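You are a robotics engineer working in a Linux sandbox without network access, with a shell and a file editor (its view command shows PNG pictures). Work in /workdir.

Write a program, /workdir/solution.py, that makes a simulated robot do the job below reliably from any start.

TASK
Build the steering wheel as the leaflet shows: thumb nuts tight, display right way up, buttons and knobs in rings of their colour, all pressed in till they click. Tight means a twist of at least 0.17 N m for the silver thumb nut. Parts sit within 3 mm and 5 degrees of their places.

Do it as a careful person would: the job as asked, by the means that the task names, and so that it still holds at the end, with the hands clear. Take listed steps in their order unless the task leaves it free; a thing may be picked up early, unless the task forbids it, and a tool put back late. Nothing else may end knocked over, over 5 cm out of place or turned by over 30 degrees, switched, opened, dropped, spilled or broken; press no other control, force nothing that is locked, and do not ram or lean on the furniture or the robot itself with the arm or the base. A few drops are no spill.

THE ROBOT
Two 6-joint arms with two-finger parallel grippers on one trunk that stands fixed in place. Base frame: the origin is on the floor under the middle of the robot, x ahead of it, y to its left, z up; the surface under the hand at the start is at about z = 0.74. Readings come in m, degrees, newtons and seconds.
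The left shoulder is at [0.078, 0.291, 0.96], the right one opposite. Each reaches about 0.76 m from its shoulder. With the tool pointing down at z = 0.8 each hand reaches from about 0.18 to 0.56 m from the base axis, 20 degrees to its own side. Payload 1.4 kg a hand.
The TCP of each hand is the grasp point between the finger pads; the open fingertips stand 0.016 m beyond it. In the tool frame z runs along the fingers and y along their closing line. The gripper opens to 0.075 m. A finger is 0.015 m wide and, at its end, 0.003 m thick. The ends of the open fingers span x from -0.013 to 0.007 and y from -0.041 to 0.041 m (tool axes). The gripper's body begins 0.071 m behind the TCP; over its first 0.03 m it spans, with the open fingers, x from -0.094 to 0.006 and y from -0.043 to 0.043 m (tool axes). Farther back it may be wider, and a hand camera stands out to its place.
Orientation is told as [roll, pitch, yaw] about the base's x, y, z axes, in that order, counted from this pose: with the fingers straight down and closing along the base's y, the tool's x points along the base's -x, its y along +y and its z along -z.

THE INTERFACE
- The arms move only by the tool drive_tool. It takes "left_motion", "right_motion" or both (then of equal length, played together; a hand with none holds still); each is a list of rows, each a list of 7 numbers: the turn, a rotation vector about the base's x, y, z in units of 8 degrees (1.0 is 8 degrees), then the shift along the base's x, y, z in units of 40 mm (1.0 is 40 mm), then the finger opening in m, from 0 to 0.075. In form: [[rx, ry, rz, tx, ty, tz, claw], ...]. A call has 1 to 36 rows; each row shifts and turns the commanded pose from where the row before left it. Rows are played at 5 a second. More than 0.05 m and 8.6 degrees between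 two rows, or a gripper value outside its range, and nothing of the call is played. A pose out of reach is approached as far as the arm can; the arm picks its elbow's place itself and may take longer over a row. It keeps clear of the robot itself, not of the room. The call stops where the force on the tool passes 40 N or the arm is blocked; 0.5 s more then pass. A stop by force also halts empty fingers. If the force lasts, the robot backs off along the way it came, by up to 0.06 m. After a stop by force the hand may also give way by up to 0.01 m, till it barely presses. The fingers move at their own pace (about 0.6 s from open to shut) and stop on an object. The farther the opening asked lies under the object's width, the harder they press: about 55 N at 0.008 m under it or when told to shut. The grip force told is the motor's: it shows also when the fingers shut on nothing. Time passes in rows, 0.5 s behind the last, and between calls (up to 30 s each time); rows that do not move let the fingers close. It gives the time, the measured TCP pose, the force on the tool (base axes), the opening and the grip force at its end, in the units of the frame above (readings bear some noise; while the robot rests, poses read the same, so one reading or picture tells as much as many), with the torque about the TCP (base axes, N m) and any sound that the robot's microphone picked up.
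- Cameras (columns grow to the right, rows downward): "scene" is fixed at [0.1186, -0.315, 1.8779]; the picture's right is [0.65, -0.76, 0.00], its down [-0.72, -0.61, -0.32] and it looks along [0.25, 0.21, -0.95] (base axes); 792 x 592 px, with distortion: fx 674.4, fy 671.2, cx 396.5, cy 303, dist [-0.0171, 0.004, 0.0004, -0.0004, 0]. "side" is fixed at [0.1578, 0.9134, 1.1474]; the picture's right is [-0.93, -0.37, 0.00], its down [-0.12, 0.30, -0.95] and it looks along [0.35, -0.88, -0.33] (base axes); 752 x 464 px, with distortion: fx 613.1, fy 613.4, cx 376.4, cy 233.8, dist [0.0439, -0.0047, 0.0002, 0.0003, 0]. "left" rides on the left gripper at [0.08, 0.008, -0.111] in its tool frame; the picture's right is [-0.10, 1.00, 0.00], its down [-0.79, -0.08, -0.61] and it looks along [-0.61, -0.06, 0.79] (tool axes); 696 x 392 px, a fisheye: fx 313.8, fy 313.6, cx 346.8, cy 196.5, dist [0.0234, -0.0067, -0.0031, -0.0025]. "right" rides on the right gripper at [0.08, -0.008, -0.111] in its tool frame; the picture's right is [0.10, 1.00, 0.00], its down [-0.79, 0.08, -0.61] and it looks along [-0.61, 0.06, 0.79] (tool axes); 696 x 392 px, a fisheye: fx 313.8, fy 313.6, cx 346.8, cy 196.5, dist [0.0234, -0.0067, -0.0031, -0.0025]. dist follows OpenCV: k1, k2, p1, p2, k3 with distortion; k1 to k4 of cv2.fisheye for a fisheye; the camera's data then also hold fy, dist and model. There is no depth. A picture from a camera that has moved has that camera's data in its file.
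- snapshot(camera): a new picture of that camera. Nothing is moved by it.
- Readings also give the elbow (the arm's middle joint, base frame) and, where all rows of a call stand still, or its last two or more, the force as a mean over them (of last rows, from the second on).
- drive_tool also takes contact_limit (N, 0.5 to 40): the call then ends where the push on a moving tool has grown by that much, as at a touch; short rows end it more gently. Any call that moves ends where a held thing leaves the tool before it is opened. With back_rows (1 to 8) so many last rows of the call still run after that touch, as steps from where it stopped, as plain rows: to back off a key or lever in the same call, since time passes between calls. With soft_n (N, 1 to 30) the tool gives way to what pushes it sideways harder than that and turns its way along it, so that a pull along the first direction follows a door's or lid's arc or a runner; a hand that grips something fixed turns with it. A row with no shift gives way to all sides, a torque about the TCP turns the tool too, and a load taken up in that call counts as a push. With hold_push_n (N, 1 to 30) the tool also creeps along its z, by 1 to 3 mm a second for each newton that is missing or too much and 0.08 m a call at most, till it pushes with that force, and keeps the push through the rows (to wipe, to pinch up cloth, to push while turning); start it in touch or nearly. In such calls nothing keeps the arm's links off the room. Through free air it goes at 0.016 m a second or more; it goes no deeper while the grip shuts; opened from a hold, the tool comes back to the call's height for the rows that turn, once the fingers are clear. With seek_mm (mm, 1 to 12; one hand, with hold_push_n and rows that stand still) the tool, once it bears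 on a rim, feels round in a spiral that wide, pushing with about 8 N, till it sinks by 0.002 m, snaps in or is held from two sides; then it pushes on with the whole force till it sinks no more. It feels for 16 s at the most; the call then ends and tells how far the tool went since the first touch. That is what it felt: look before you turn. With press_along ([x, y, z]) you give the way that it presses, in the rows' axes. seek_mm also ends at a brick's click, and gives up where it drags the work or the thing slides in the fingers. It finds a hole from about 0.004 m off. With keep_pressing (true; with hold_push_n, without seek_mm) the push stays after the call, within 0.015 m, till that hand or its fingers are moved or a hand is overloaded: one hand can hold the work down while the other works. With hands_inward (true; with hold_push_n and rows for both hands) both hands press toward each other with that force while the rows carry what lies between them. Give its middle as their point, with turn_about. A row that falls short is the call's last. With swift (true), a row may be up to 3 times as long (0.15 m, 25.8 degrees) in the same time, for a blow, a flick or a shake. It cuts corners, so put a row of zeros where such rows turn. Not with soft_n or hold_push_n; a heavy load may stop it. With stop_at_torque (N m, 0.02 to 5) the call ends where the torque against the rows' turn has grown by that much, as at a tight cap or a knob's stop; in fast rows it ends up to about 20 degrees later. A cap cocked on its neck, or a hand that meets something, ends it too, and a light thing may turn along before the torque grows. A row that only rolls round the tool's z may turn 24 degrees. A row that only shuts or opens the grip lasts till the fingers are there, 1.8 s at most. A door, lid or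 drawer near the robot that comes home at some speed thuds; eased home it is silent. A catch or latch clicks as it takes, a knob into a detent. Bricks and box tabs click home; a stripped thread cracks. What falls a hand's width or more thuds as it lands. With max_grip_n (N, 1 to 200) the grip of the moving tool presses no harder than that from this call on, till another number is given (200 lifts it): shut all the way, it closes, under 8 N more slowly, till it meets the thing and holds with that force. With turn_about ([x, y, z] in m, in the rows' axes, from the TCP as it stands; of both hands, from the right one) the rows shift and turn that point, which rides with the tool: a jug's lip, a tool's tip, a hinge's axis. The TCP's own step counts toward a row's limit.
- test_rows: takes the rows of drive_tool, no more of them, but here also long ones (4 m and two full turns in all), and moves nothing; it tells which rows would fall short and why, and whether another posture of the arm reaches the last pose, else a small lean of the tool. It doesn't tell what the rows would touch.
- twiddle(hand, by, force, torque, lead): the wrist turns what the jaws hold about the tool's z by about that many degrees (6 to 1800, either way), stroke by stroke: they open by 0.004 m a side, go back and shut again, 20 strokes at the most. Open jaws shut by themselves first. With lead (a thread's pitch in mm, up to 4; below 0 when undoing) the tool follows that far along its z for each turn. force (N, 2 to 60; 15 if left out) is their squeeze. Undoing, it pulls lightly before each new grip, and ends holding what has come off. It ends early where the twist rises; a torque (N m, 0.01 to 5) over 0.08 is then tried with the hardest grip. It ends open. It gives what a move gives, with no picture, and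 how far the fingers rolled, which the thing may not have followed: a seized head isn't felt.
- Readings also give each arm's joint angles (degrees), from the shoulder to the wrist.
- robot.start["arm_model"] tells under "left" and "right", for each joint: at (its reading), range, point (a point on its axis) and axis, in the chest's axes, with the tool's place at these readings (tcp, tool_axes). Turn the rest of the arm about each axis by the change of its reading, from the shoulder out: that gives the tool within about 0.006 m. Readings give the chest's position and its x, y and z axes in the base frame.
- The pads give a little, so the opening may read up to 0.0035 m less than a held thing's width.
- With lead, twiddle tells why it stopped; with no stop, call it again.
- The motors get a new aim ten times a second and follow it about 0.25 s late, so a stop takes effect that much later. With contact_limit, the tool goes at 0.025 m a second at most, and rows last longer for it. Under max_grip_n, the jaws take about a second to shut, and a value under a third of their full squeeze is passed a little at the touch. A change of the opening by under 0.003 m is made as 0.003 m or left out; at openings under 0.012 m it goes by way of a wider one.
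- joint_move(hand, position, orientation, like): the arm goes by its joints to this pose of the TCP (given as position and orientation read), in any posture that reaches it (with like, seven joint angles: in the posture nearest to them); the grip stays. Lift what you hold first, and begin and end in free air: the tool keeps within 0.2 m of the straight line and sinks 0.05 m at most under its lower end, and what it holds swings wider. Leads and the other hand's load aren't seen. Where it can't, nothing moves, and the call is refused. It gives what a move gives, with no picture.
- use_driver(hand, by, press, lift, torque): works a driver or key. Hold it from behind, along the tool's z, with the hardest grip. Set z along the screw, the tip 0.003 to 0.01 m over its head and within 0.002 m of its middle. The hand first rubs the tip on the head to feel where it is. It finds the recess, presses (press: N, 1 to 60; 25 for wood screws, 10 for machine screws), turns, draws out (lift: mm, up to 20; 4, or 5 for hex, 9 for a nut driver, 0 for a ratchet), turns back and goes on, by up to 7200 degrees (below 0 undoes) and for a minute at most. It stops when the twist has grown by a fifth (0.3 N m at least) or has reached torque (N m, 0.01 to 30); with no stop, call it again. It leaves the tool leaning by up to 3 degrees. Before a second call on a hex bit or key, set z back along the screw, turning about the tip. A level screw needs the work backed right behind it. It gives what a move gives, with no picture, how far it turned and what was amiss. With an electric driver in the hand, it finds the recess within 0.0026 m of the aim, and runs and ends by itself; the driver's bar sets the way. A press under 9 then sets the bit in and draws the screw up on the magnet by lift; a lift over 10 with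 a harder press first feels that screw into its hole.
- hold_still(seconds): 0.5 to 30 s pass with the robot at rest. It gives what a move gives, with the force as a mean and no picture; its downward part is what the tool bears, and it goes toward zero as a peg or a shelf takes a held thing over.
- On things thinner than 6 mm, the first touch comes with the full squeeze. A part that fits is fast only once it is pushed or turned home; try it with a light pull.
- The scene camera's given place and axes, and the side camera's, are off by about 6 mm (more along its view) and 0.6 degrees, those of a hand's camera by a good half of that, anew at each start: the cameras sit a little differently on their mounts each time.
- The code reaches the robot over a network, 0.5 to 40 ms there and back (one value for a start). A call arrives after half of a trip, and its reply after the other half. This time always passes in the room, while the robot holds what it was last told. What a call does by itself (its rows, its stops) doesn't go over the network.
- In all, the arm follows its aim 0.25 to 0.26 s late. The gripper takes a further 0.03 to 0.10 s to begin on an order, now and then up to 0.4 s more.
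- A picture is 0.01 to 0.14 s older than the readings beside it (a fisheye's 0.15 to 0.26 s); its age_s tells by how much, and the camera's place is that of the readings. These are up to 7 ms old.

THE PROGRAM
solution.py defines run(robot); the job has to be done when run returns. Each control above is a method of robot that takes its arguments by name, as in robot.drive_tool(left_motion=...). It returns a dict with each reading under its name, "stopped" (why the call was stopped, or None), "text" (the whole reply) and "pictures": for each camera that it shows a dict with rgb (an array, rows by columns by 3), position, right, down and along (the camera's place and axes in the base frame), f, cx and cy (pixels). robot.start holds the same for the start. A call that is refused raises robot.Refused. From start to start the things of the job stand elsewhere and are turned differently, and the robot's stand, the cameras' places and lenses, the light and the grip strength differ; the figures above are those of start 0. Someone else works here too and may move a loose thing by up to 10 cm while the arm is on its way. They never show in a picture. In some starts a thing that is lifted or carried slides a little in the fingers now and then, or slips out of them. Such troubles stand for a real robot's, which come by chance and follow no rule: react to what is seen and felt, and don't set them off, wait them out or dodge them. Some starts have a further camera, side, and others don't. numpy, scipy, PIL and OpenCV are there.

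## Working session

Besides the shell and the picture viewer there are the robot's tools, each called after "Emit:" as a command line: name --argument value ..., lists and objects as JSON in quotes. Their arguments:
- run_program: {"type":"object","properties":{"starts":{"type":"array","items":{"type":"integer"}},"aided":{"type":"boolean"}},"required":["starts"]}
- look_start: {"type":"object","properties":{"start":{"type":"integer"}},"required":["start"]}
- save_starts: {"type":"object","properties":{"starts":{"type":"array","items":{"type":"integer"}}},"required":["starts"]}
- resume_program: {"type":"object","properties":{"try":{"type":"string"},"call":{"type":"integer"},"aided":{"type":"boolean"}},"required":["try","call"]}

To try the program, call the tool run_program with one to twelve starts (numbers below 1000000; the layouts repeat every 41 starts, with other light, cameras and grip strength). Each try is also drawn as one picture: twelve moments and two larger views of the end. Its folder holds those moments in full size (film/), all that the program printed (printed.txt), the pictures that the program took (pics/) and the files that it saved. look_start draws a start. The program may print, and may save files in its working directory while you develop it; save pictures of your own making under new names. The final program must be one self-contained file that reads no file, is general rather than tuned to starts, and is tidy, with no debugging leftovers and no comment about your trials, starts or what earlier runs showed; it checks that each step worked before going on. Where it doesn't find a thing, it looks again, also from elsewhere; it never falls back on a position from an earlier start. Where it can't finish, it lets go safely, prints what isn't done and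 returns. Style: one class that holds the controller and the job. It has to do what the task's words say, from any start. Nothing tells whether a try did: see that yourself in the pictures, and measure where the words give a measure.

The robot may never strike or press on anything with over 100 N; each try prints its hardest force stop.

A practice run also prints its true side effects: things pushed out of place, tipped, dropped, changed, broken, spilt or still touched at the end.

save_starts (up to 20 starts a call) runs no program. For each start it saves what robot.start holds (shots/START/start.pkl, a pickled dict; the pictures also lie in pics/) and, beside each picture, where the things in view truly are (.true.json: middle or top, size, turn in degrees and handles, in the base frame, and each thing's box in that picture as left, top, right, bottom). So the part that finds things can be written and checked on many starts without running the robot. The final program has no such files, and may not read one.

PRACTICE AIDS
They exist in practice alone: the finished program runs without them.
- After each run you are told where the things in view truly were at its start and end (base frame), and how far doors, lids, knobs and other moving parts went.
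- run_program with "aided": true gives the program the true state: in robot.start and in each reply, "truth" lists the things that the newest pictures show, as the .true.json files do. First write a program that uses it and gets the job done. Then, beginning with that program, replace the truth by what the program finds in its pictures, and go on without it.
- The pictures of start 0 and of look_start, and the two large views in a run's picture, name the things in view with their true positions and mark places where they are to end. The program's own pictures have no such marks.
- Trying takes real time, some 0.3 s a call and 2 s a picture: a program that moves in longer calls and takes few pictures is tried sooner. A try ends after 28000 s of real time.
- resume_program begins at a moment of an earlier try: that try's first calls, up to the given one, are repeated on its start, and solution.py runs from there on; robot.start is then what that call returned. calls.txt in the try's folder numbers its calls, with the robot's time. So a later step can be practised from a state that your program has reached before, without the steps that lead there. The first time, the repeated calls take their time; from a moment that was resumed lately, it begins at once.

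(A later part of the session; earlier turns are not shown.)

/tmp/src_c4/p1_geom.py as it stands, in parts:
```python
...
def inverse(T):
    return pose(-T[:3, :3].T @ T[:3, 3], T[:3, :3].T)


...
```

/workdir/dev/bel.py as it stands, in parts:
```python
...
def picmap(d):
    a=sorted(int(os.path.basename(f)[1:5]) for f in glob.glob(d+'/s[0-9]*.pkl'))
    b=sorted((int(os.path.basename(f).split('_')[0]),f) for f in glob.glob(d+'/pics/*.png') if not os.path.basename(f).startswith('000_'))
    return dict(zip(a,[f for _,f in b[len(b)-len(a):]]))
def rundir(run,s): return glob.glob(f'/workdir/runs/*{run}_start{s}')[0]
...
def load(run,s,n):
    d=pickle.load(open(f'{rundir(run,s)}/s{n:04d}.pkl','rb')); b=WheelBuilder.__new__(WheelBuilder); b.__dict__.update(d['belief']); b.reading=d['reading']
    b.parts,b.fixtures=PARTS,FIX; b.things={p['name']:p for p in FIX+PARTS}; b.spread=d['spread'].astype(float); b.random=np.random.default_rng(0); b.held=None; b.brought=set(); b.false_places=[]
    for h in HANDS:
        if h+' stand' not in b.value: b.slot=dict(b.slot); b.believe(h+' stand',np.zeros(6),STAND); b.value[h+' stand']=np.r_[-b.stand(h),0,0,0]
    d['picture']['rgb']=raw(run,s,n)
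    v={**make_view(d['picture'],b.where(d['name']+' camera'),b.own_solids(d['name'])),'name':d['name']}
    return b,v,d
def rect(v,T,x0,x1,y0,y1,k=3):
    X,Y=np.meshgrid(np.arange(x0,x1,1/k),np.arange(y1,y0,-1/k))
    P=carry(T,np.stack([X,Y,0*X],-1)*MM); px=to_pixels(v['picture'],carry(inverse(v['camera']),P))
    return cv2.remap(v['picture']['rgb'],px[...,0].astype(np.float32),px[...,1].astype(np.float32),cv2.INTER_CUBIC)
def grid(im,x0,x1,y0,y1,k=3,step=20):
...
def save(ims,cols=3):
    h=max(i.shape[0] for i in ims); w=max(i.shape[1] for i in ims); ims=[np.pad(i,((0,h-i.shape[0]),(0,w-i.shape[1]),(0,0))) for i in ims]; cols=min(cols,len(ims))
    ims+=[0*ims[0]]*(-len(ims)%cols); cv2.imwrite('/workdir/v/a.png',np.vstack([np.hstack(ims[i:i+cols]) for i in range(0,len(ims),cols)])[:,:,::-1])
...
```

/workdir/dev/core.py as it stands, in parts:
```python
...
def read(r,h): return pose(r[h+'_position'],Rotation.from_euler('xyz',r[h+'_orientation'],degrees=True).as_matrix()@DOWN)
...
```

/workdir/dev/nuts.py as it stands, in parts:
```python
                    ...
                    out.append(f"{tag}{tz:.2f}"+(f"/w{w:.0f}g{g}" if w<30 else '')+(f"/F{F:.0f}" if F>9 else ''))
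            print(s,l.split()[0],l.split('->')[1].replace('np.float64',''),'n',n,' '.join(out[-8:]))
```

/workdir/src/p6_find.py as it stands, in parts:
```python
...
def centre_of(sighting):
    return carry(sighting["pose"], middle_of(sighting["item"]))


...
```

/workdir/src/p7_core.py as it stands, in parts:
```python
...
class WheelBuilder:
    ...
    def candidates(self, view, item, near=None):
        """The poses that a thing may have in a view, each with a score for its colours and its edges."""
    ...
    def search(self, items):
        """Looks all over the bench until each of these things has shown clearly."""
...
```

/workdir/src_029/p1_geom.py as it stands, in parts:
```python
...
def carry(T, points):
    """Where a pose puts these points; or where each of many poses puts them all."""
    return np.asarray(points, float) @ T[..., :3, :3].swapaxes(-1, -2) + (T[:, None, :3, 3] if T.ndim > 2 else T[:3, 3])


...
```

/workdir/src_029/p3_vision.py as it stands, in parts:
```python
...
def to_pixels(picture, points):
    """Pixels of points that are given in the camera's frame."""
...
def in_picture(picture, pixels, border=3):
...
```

```bash
cd /workdir; cat > dev/t2.py <<'E'
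from bel import *
import sys
run,s,a,z,name=sys.argv[1],int(sys.argv[2]),int(sys.argv[3]),int(sys.argv[4]),sys.argv[5]
P=np.array([float(x) for x in sys.argv[6].split(',')])/1e3
ims=[]
for n in sorted(picmap(rundir(run,s))):
    if not a<=n<=z: continue
    b,v,d=load(run,s,n); b.known=set(b.known)-{name}; item=b.things[name]
    px=to_pixels(v['picture'],carry(inverse(v['camera']),P))
    if not in_picture(v['picture'],px): continue
    c=b.candidates(v,item)
    print(n,d['name'],px.round(),[(o['rest'],round(o['score'],2),round(o['paint'],2),round(o['share'],2),'TRUE' if np.linalg.norm(centre_of(o)-P)<.02 else tuple((centre_of(o)*1e3).round().astype(int).tolist())) for o in sorted(c,key=lambda o:-o['score'])[:3]])
    im=cv2.getRectSubPix(v['picture']['rgb'],(80,80),tuple(map(float,px))); im=cv2.resize((255*(im/255.)**.7).astype(np.uint8),None,fx=3,fy=3,interpolation=cv2.INTER_CUBIC); cv2.putText(im,str(n),(4,14),0,.5,(255,255,0)); ims.append(im)
save(ims,6)
E
cd dev; python t2.py 032 34 833 864 "white button" 591,-100,750 | sed 's/np.int64//g; s/np.float64//g; s/np.float32//g'
```

```text
833 scene [445. 194.] [((0), (0.53), (0.58), 0.85, (511, 66, 811)), ((1), (0.5), (0.59), 0.69, (512, 62, 813)), ((0), (0.49), (0.61), 0.6, (511, 64, 811))]
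835 left [601. 216.] [((1), (0.52), (0.64), 0.6, (510, 77, 813)), ((1), (0.49), (0.65), 0.5, (511, 74, 813)), ((0), (0.48), (0.62), 0.53, (509, 73, 811))]
837 left [470. 275.] [((0), (0.51), (0.67), 0.52, (509, 76, 811)), ((1), (0.49), (0.61), 0.61, (508, 78, 813)), ((1), (0.46), (0.62), 0.48, (510, 75, 813))]
839 left [361. 135.] [((1), (0.22), (0.4), 0.1, (334, 329, 750)), ((0), (0.19), (0.3), 0.3, (307, 284, 749)), ((0), (0.19), (0.29), 0.26, (308, 275, 749))]
841 left [ 68. 159.] [((1), (0.47), (0.63), 0.5, (512, 89, 813)), ((1), (0.47), (0.67), 0.4, (511, 92, 813)), ((0), (0.44), (0.63), 0.41, (514, 90, 811))]
842 scene [445. 194.] [((0), (0.53), (0.58), 0.85, (511, 66, 811)), ((0), (0.49), (0.61), 0.59, (511, 64, 811)), ((1), (0.47), (0.6), 0.56, (511, 65, 813))]
846 left [165. 262.] [((1), (0.37), (0.48), 0.54, (401, 143, 758)), ((0), (0.36), (0.49), 0.49, (403, 143, 756)), ((0), (0.35), (0.48), 0.46, (404, 141, 756))]
851 right [61. 91.] [((0), (0.48), (0.6), 0.61, (511, 54, 811)), ((1), (0.46), (0.65), 0.43, (509, 52, 813)), ((0), (0.45), (0.61), 0.48, (510, 57, 811))]
853 right [117. 132.] [((0), (0.38), (0.47), 0.6, (439, -56, 811)), ((0), (0.38), (0.5), 0.52, (696, -210, 749)), ((0), (0.37), (0.46), 0.59, (695, -207, 749))]
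855 right [266. 118.] [((-1), (0.29), (0.37), 0.56, (293, 128, 764)), ((1), (0.28), (0.38), 0.49, (563, -251, 762)), ((1), (0.26), (0.38), 0.36, (567, -248, 762))]
857 right [478. 184.] [((1), (0.45), (0.47), 0.9, (676, 112, 750)), ((0), (0.31), (0.4), 0.54, (494, -36, 819)), ((0), (0.23), (0.46), 0.0, (677, 117, 749))]
858 scene [445. 194.] [((0), (0.53), (0.58), 0.85, (511, 67, 811)), ((1), (0.51), (0.6), 0.69, (512, 62, 813)), ((1), (0.49), (0.55), 0.77, (512, 65, 813))]
860 right [647. 153.] [((1), (0.4), (0.43), 0.83, (573, -119, 762)), ((0), (0.39), (0.44), 0.81, (574, -119, 761)), ((0), (0.33), (0.38), 0.71, (575, -120, 761))]
862 right [418. 236.] []
```

View /workdir/v/a.png

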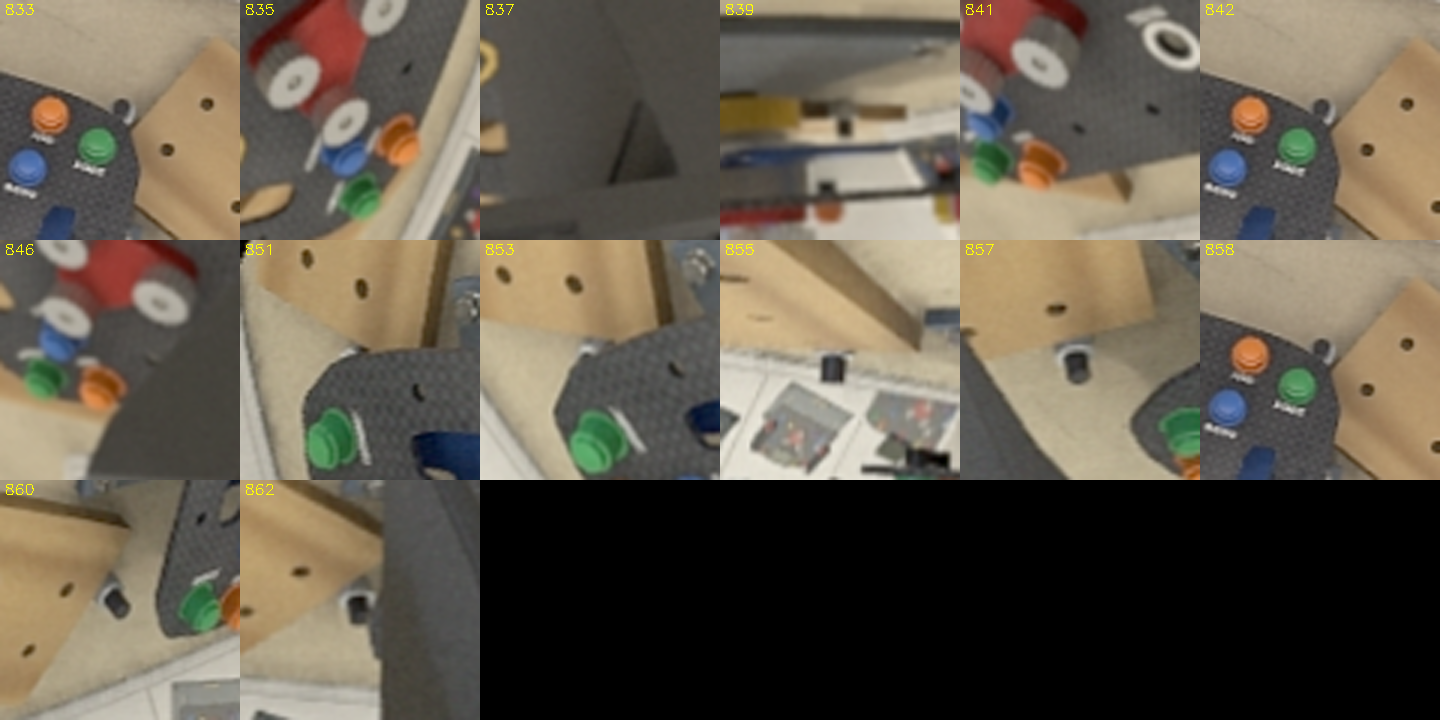

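```bash
cd /workdir; cat src/p1_geom.py | sed -n 1,77p; grep -n "^def " src/p2_prims.py src/p4_arm.py; sed -n '/^def patch/,$p' src/p2_prims.py; sed -n '/^def way_out/,/^def opening_for/p' src/p4_arm.py; cat dev/ed.py
```

```text
"""Builds the steering wheel of the leaflet with two soft arms and their hand cameras."""
import itertools
import math

import cv2
import numpy as np
from numpy.linalg import inv as inverse
from scipy.spatial import ConvexHull
from scipy.spatial.transform import Rotation

MM = 0.001
UP = np.array([0.0, 0.0, 1.0])
HANDS = ("left", "right")


# ---------------------------------------------------------------- poses

def turn(vector):
    """The rotation matrix of a rotation vector in radians."""
    return cv2.Rodrigues(np.asarray(vector, float).reshape(3, 1))[0]


def turn_of(matrix):
    return Rotation.from_matrix(matrix[:3, :3]).as_rotvec()


def pose(position=(0, 0, 0), matrix=None):
    """A pose, or one for each of many positions."""
    result = np.tile(np.eye(4), np.shape(position)[:-1] + (1, 1))
    result[..., :3, 3] = position
    if matrix is not None:
        result[..., :3, :3] = matrix
    return result


def shift(x=0.0, y=0.0, z=0.0):
    return pose(np.stack(np.broadcast_arrays(x, y, z), -1))


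def spin(axis, degrees):
    """A pose that only turns, about the axis "x", "y" or "z"; or one for each of many angles."""
    (i, j), angles = {"x": (1, 2), "y": (2, 0), "z": (0, 1)}[axis], np.radians(degrees)
    T = np.tile(np.eye(4), angles.shape + (1, 1))
    T[..., i, i], T[..., i, j], T[..., j, i], T[..., j, j] = np.cos(angles), -np.sin(angles), np.sin(angles), np.cos(angles)
    return T


def carry(T, points):
    """Where a pose puts these points; or where each of many poses puts them all."""
    return np.asarray(points, float) @ T[..., :3, :3].swapaxes(-1, -2) + (T[:, None, :3, 3] if T.ndim > 2 else T[:3, 3])


def nudge(T, step):
    """The pose T shifted by step[:3] and turned about its own origin by step[3:]."""
    return pose(T[:3, 3] + step[:3], turn(step[3:]) @ T[:3, :3])


def step_between(A, B):
    """The step that nudges A to B."""
    return np.r_[B[:3, 3] - A[:3, 3], turn_of(B[:3, :3] @ A[:3, :3].T)]


def heading(vector):
    return math.degrees(math.atan2(vector[1], vector[0]))


def wrap(degrees, period=360.0):
    return (degrees + period / 2) % period - period / 2


def combinations(*ranges):
    """All combinations of these values, as one array for each range."""
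    return np.array(list(itertools.product(*ranges)), float).T


def unit(v):
    return v / (np.linalg.norm(v, axis=-1, keepdims=True) + 1e-12)
src/p2_prims.py:5:def circle(x, y, radius, count=20):
src/p2_prims.py:10:def rounded(corners, radius, count=16):
src/p2_prims.py:16:def rectangle(x0, x1, y0, y1):
src/p2_prims.py:20:def mirrored(right_half):
src/p2_prims.py:25:def at_height(outline, z):
src/p2_prims.py:29:def mark(outline, z, contrast, spacing=0.012):
src/p2_prims.py:35:def wall(outline, z0, z1, contrast, spacing=0.02):
src/p2_prims.py:40:def solid(points, contrast=None, spacing=0.012):
src/p2_prims.py:47:def prism(outline, z0, z1, contrast=None, spacing=0.012):
src/p2_prims.py:51:def moved_planes(T, planes):
src/p2_prims.py:56:def moved_shape(T, shape):
src/p2_prims.py:61:def screens_of(shape, T):
src/p2_prims.py:65:def halo(outline, z, gap):
src/p2_prims.py:71:def patch(outline, z, colour, weight=1.0, inset=2.0, without=()):
src/p2_prims.py:83:def ball(radius, z):
src/p4_arm.py:17:def side_of(hand):
src/p4_arm.py:21:def other(hand):
src/p4_arm.py:25:def shoulder_of(hand):
src/p4_arm.py:29:def tool_pose(position, yaw, pitch, roll=0.0):
src/p4_arm.py:34:def arm_pose(hand, angles, stand=0.0):
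src/p4_arm.py:43:def arm_angles(hand, poses, stand=0.0):
src/p4_arm.py:61:def joint_effects(axes, point):
src/p4_arm.py:66:def joint_room(angles):
src/p4_arm.py:71:def told_tool(reply, hand):
src/p4_arm.py:76:def finger_edges(opening):
src/p4_arm.py:84:def gripper_solids(opening):
src/p4_arm.py:90:def link_solids(axes):
src/p4_arm.py:96:def gripper_points(opening):
src/p4_arm.py:109:def opening_for(poses, widths, spare=SPARE):
src/p4_arm.py:114:def way_out(T):
src/p4_arm.py:119:def touching(leans):
src/p4_arm.py:126:def box_around(points, yaw=0.0, faces=()):
src/p4_arm.py:134:def clearance(poses, points, boxes, enough=0.05):
src/p4_arm.py:146:def gap_to_spikes(poses, opening, spikes):
src/p4_arm.py:154:def lowest(poses, points):
src/p4_arm.py:165:def lifted(T, height):
src/p4_arm.py:171:def is_behind_shelf(eyes, points):
def patch(outline, z, colour, weight=1.0, inset=2.0, without=()):
    """Points that show a colour: they fill a level outline, but for the outlines to do without."""
    def depth(polygon, point):
        return cv2.pointPolygonTest(polygon.astype(np.float32), point, True)

    step = math.sqrt(cv2.contourArea(outline.astype(np.float32)) / 50)
    xs, ys = (np.arange(low + (high - low) % step / 2, high, step) for low, high in zip(outline.min(0), outline.max(0)))
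    points = [(x, y) for x, y in [*itertools.product(xs, ys), *halo(outline, z, -inset)[::2, :2] / MM]
              if depth(outline, (x, y)) > 0.9 * inset and all(depth(gap, (x, y)) < -inset for gap in without)]
    return at_height(np.array(points), z) * MM, colour, weight


def ball(radius, z):
    """Points spread evenly over a sphere."""
    heights, angles = np.linspace(-0.97, 0.97, 40), 2.4 * np.arange(40)
    rings = np.sqrt(1 - heights ** 2)
    return (radius * np.stack([rings * np.cos(angles), rings * np.sin(angles), heights], 1) + z * UP) * MM
def way_out(T):
    """The steepest way up from a tool pose that does not bring a finger nearer to what is between them."""
    return unit(UP - T[2, 1] * T[:3, 1])


def touching(leans):
    """These leans of the tool, shifted so that its shut fingers touch the origin from above."""
    tips = carry(leans, FINGER_TIPS)
    weights = np.exp(-tips[..., 2:] / MM)
    return pose(-(tips * weights).sum(1) / weights.sum(1)) @ leans


def box_around(points, yaw=0.0, faces=()):
    """The planes of an eight-sided column up to the top of these points, cut by further faces."""
    angles = np.radians(yaw + 45 * np.arange(8))
    normals = np.array([*np.stack([np.cos(angles), np.sin(angles), np.zeros(8)], 1), UP, *faces])
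    return {"planes": np.column_stack([normals, -(points @ normals.T).max(0)]), "middle": points.mean(0),
            "size": np.linalg.norm(points - points.mean(0), axis=1).max()}


def clearance(poses, points, boxes, enough=0.05):
    """For each of many poses, how far these points that ride on it stay off the boxes."""
    gaps = np.full(len(poses), enough)
    extent = np.linalg.norm(points, axis=1).max()
    for box in boxes:
        near = np.linalg.norm(poses[:, :3, 3] - box["middle"], axis=1) < box["size"] + extent + enough
        planes = (box["planes"] @ poses[near]).astype(np.float32)
        heights = planes[..., :3] @ points.T.astype(np.float32) + planes[..., 3:]
        gaps[near] = np.minimum(gaps[near], heights.max(1).min(1))
    return gaps


def gap_to_spikes(poses, opening, spikes):
    """For each of many tool poses, how far the fingers' roots, the gripper's body and its camera stay off these points."""
    points, roots = carry(inverse(poses), spikes)[:, :, None] / MM, opening / 2 / MM + 18
    low, high = np.array([[(-60, -roots, -62), (5, roots, -42)], [(-94, -45, -88), (12, 45, -62)], [(-74, -30, -200), (-14, 30, -88)],
                          [(-14, -10, -128), (70, 10, -112)], [(70, -22, -137), (103, 22, -104)]]).swapaxes(0, 1)
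    return np.maximum(low - points, points - high).max(3).min((1, 2)) * MM


def lowest(poses, points):
    return (poses[:, 2, :3] @ points.T).min(1) + poses[:, 2, 3]


MIDDLE_ANGLES = arm_angles("left", tool_pose(shoulder_of("left") + (0.33, 0, -0.13), 0, 0))
SHELF_FRONT, SHELF_TOP = 0.162, 0.864
SHELF = [prism(rectangle(-60, SHELF_FRONT / MM, y, y + 100), 820, SHELF_TOP / MM) for y in range(-450, 450, 100)]
ROBOT_BOXES = [box_around(at_height(rectangle(-0.2, SHELF_FRONT, -0.45, 0.45), SHELF_TOP)), box_around(at_height(circle(0, 0, 0.06), 1.6))]
ROBOT_BOXES += [box_around(at_height(circle(*shoulder_of(hand)[:2], 0.075), 1.03)) for hand in HANDS]


def lifted(T, height):
    """A tool pose raised to this height at least; beside the shelf it gives way to the front as well."""
    rise, beside = max(height - T[2, 3], 0.0), T[0, 3] < SHELF_FRONT + 0.08 and T[2, 3] < SHELF_TOP
    return shift(beside * min(0.3 * rise, 0.02), 0, rise) @ T


def is_behind_shelf(eyes, points):
    """Whether the shelf that the arms stand on may hide each point from its eye."""
    rays = eyes - points
    crossing = points + rays * np.clip((SHELF_TOP - points[..., 2:]) / np.maximum(rays[..., 2:], 1 * MM), 0, 1)
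    return (crossing[..., 0] < SHELF_FRONT + 0.012) & (abs(crossing[..., 1]) < 0.46)
def sub(f,a,b,cnt=1):
    f='/workdir/'+f; s=open(f).read(); assert a in s,(f,a[:60]); open(f,'w').write(s.replace(a,b,cnt))
def between(f,a,b,new):
    f='/workdir/'+f; s=open(f).read(); i=s.index(a); j=s.index(b,i+1) if b else len(s); open(f,'w').write(s[:i]+new+s[j:])
P1,P2,P3,P4,P5,P6,P7,P8,P9=['src/'+n+'.py' for n in 'p1_geom p2_prims p3_vision p4_arm p5_parts p6_find p7_core p8_job p9_steps'.split()]
HOOK='dev/hook.py'
```

```bash
cd /workdir; cat > dev/slips.py <<'E'
import re,glob,sys
for f in sorted(glob.glob(f'/workdir/runs/{sys.argv[1]}_start*/log.txt')):
    L=open(f).read().split('\n'); tag=f.split('/')[3]
    for i,l in enumerate(L):
        m=re.search(r'TROUBLE in drive the (.*) slipped',l)
        if m:
            n=m[1]; sp=[x for x in L[i:] if re.search(f'spot . {n} ',x)][:3]
            print(tag,l.split()[0],n)
            for x in sp: print('     ',re.sub(r' +',' ',x).replace('[ ','[').replace(n,'').split('bel-true')[0][:130])
E
python dev/slips.py "0[23]*"; ls runs/027_start5 | grep -c "^s"; ls runs/023_start41 | grep -c "^s";  ls runs/021_start42 | grep -c "^s"
```

```text
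021_start42 [166] paddle bar
      [169] spot s  0.72 p0.88 e0.63 r-1 [455 -479 780 -143 0] | true [453 -447 812] y-134 t23 
      [171] spot r  0.53 p0.78 e0.36 r-1 [460 -469 780 -141 0] | true [453 -447 812] y-134 t23 
      [175] spot r  0.42 p0.62 e0.35 r-1 [462 -474 780 -143 0] | true [453 -447 812] y-134 t23 
023_start41 [142] clamp plate
      [169] spot r  0.55 p0.76 e0.44 r0 [199 -335 740 45 0] | true [215 -335 760] y-104 t90 
023_start81 [34] left grip
      [1107] spot s  0.76 p0.88 e0.86 r0 [437 -695 748 -2 0] 
      [1110] spot r  0.54 p0.74 e0.71 r0 [511 -713 748 -3 0] 
      [1159] spot r  0.48 p0.68 e0.68 r0 [656 -719 748 -3 0] 
023_start81 [577] blue button
      [769] spot s  0.83 p0.85 e0.97 r1 [464 -10 749 79 73] | true [466 7 749] y-12 t90 
      [772] spot l  0.85 p0.91 e0.89 r1 [463 -10 749 86 73] | true [466 7 749] y-12 t90 
      [778] spot r  0.79 p0.84 e0.89 r0 [463 -10 749 36 90] | true [466 7 749] y-12 t90 
026_start95 [65] right grip
027_start49 [190] clamp plate
      [193] spot s  0.89 p0.96 e0.86 r0 [633 -491 740 -115 0] | true [620 -487 744] y-116 t0 
      [195] spot r  0.99 p0.99 e1.01 r0 [628 -490 740 -115 0] | true [620 -487 744] y-116 t0 
027_start5 [210] clamp plate
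      [213] spot s  0.98 p0.98 e0.99 r0 [386 -352 740 -71 0] | true [375 -354 744] y-71 t0 
      [215] spot r  0.98 p0.98 e1.01 r0 [386 -352 740 -71 0] | true [375 -354 744] y-71 t0 
027_start5 [687] orange button
      [834] spot s  0.43 p0.48 e0.79 r1 [564 -158 811 -180 73] | true [338 -337 752] y-67 t180 
      [837] spot r  0.52 p0.65 e0.60 r1 [561 -166 811 178 73] | true [338 -337 752] y-67 t180 
      [840] spot r  0.43 p0.51 e0.67 r1 [558 -155 811 -172 73] | true [338 -337 752] y-67 t180 
027_start5 [988] display
      [991] spot s  0.67 p0.68 e0.99 r1 [375 -570 747 147 23] | true [571 -431 756] y-76 t0 
      [993] spot r  0.61 p0.64 e0.94 r1 [372 -571 747 147 23] | true [571 -431 756] y-76 t0 
      [1014] spot r  0.77 p0.82 e0.94 r0 [344 -560 748 140 0] | true [571 -431 756] y-76 t0 
027_start5 [1026] display
      [1029] spot s  0.82 p0.83 e0.98 r0 [346 -574 748 125 0] | true [571 -431 756] y-76 t0 
      [1031] spot r  0.75 p0.80 e0.94 r0 [343 -575 748 125 0] | true [571 -431 756] y-76 t0 
029_start29 [543] blue button
      [778] spot s  0.55 p0.68 e0.61 r1 [501 -5 810 -109 73] | true [374 -81 752] y116 t180 
      [782] spot l  0.69 p0.75 e0.84 r0 [379 -82 749 159 90] | true [374 -81 752] y116 t180 
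      [785] spot r  0.69 p0.76 e0.82 r1 [378 -79 749 -98 73] | true [374 -81 752] y116 t180 
029_start5 [1029] display
031_start15 [133] display
      [136] spot s  0.92 p0.68 e1.02 r0 [401 -447 756 60 180] | true [397 -447 752] y-120 t180 
      [138] spot r  0.86 p0.65 e0.98 r0 [398 -445 755 61 180] | true [397 -447 752] y-120 t180 
      [159] spot r  0.76 p0.79 e0.96 r1 [288 -455 747 -123 23] | true [284 -454 752] y-123 t22 
032_start15 [935] green button
      [938] spot s  0.83 p0.84 e0.97 r0 [421 -115 749 122 90] | true [418 -116 749] y-142 t90 
      [940] spot r  0.85 p0.85 e1.01 r0 [420 -114 749 121 90] | true [418 -116 749] y-142 t90 
      [962] spot r  0.79 p0.85 e0.84 r0 [330 -489 749 24 90] | true [329 -489 749] y-71 t90 
032_start18 [1001] display
      [1004] spot s  0.71 p0.83 e0.85 r0 [337 56 748 -46 0] | true [339 59 752] y-46 t22 
      [1006] spot r  0.77 p0.82 e0.94 r1 [342 63 747 -47 23] | true [339 59 752] y-46 t22 
      [1028] spot r  0.78 p0.83 e0.93 r0 [421 -449 748 160 0] | true [419 -451 752] y160 t0 
032_start23 [445] white button
      [661] spot s  0.79 p0.80 e0.97 r1 [363 424 749 -159 73] | true [358 424 749] y104 t90 
      [663] spot l  0.70 p0.79 e0.78 r1 [356 422 749 -162 73] | true [358 424 749] y104 t90 
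      [685] spot l  0.77 p0.80 e0.93 r0 [291 538 749 -69 90] | true [293 537 749] y30 t90 
032_start23 [884] purple knob
      [927] spot s  0.71 p0.72 e0.97 r0 [645 -90 748 -26 0] | true [644 -87 751] y89 t180 
      [929] spot r  0.81 p0.87 e0.86 r0 [641 -96 748 19 0] | true [644 -87 751] y89 t180 
032_start32 [33] paddle bar
      [36] spot s  0.45 p0.69 e0.31 r0 [514 -70 769 -80 0] | true [513 -72 771] y-80 t16 
      [84] spot r  0.40 p0.60 e0.33 r0 [518 -77 769 -68 0] | true [513 -72 771] y-80 t16 
      [98] spot r  0.45 p0.69 e0.31 r0 [517 -78 769 -69 0] | true [513 -72 771] y-80 t16 
032_start34 [554] white button
      [833] spot s  0.53 p0.58 e0.85 r0 [517 66 811 -15 90] | true [591 -100 752] y95 t180 
      [858] spot s  0.53 p0.58 e0.85 r0 [518 66 811 -17 90] | true [591 -100 752] y95 t180 
      [867] spot l  0.52 p0.71 e0.45 r0 [430 66 811 55 90] | true [591 -100 752] y95 t180 
032_start34 [1002] display
      [1005] spot s  0.98 p1.00 e0.99 r-1 [570 -298 752 -113 0] | true [566 -298 756] y-113 t0 
      [1007] spot r  1.02 p1.04 e0.98 r-1 [570 -297 751 -113 0] | true [566 -298 756] y-113 t0 
319
82
77
```

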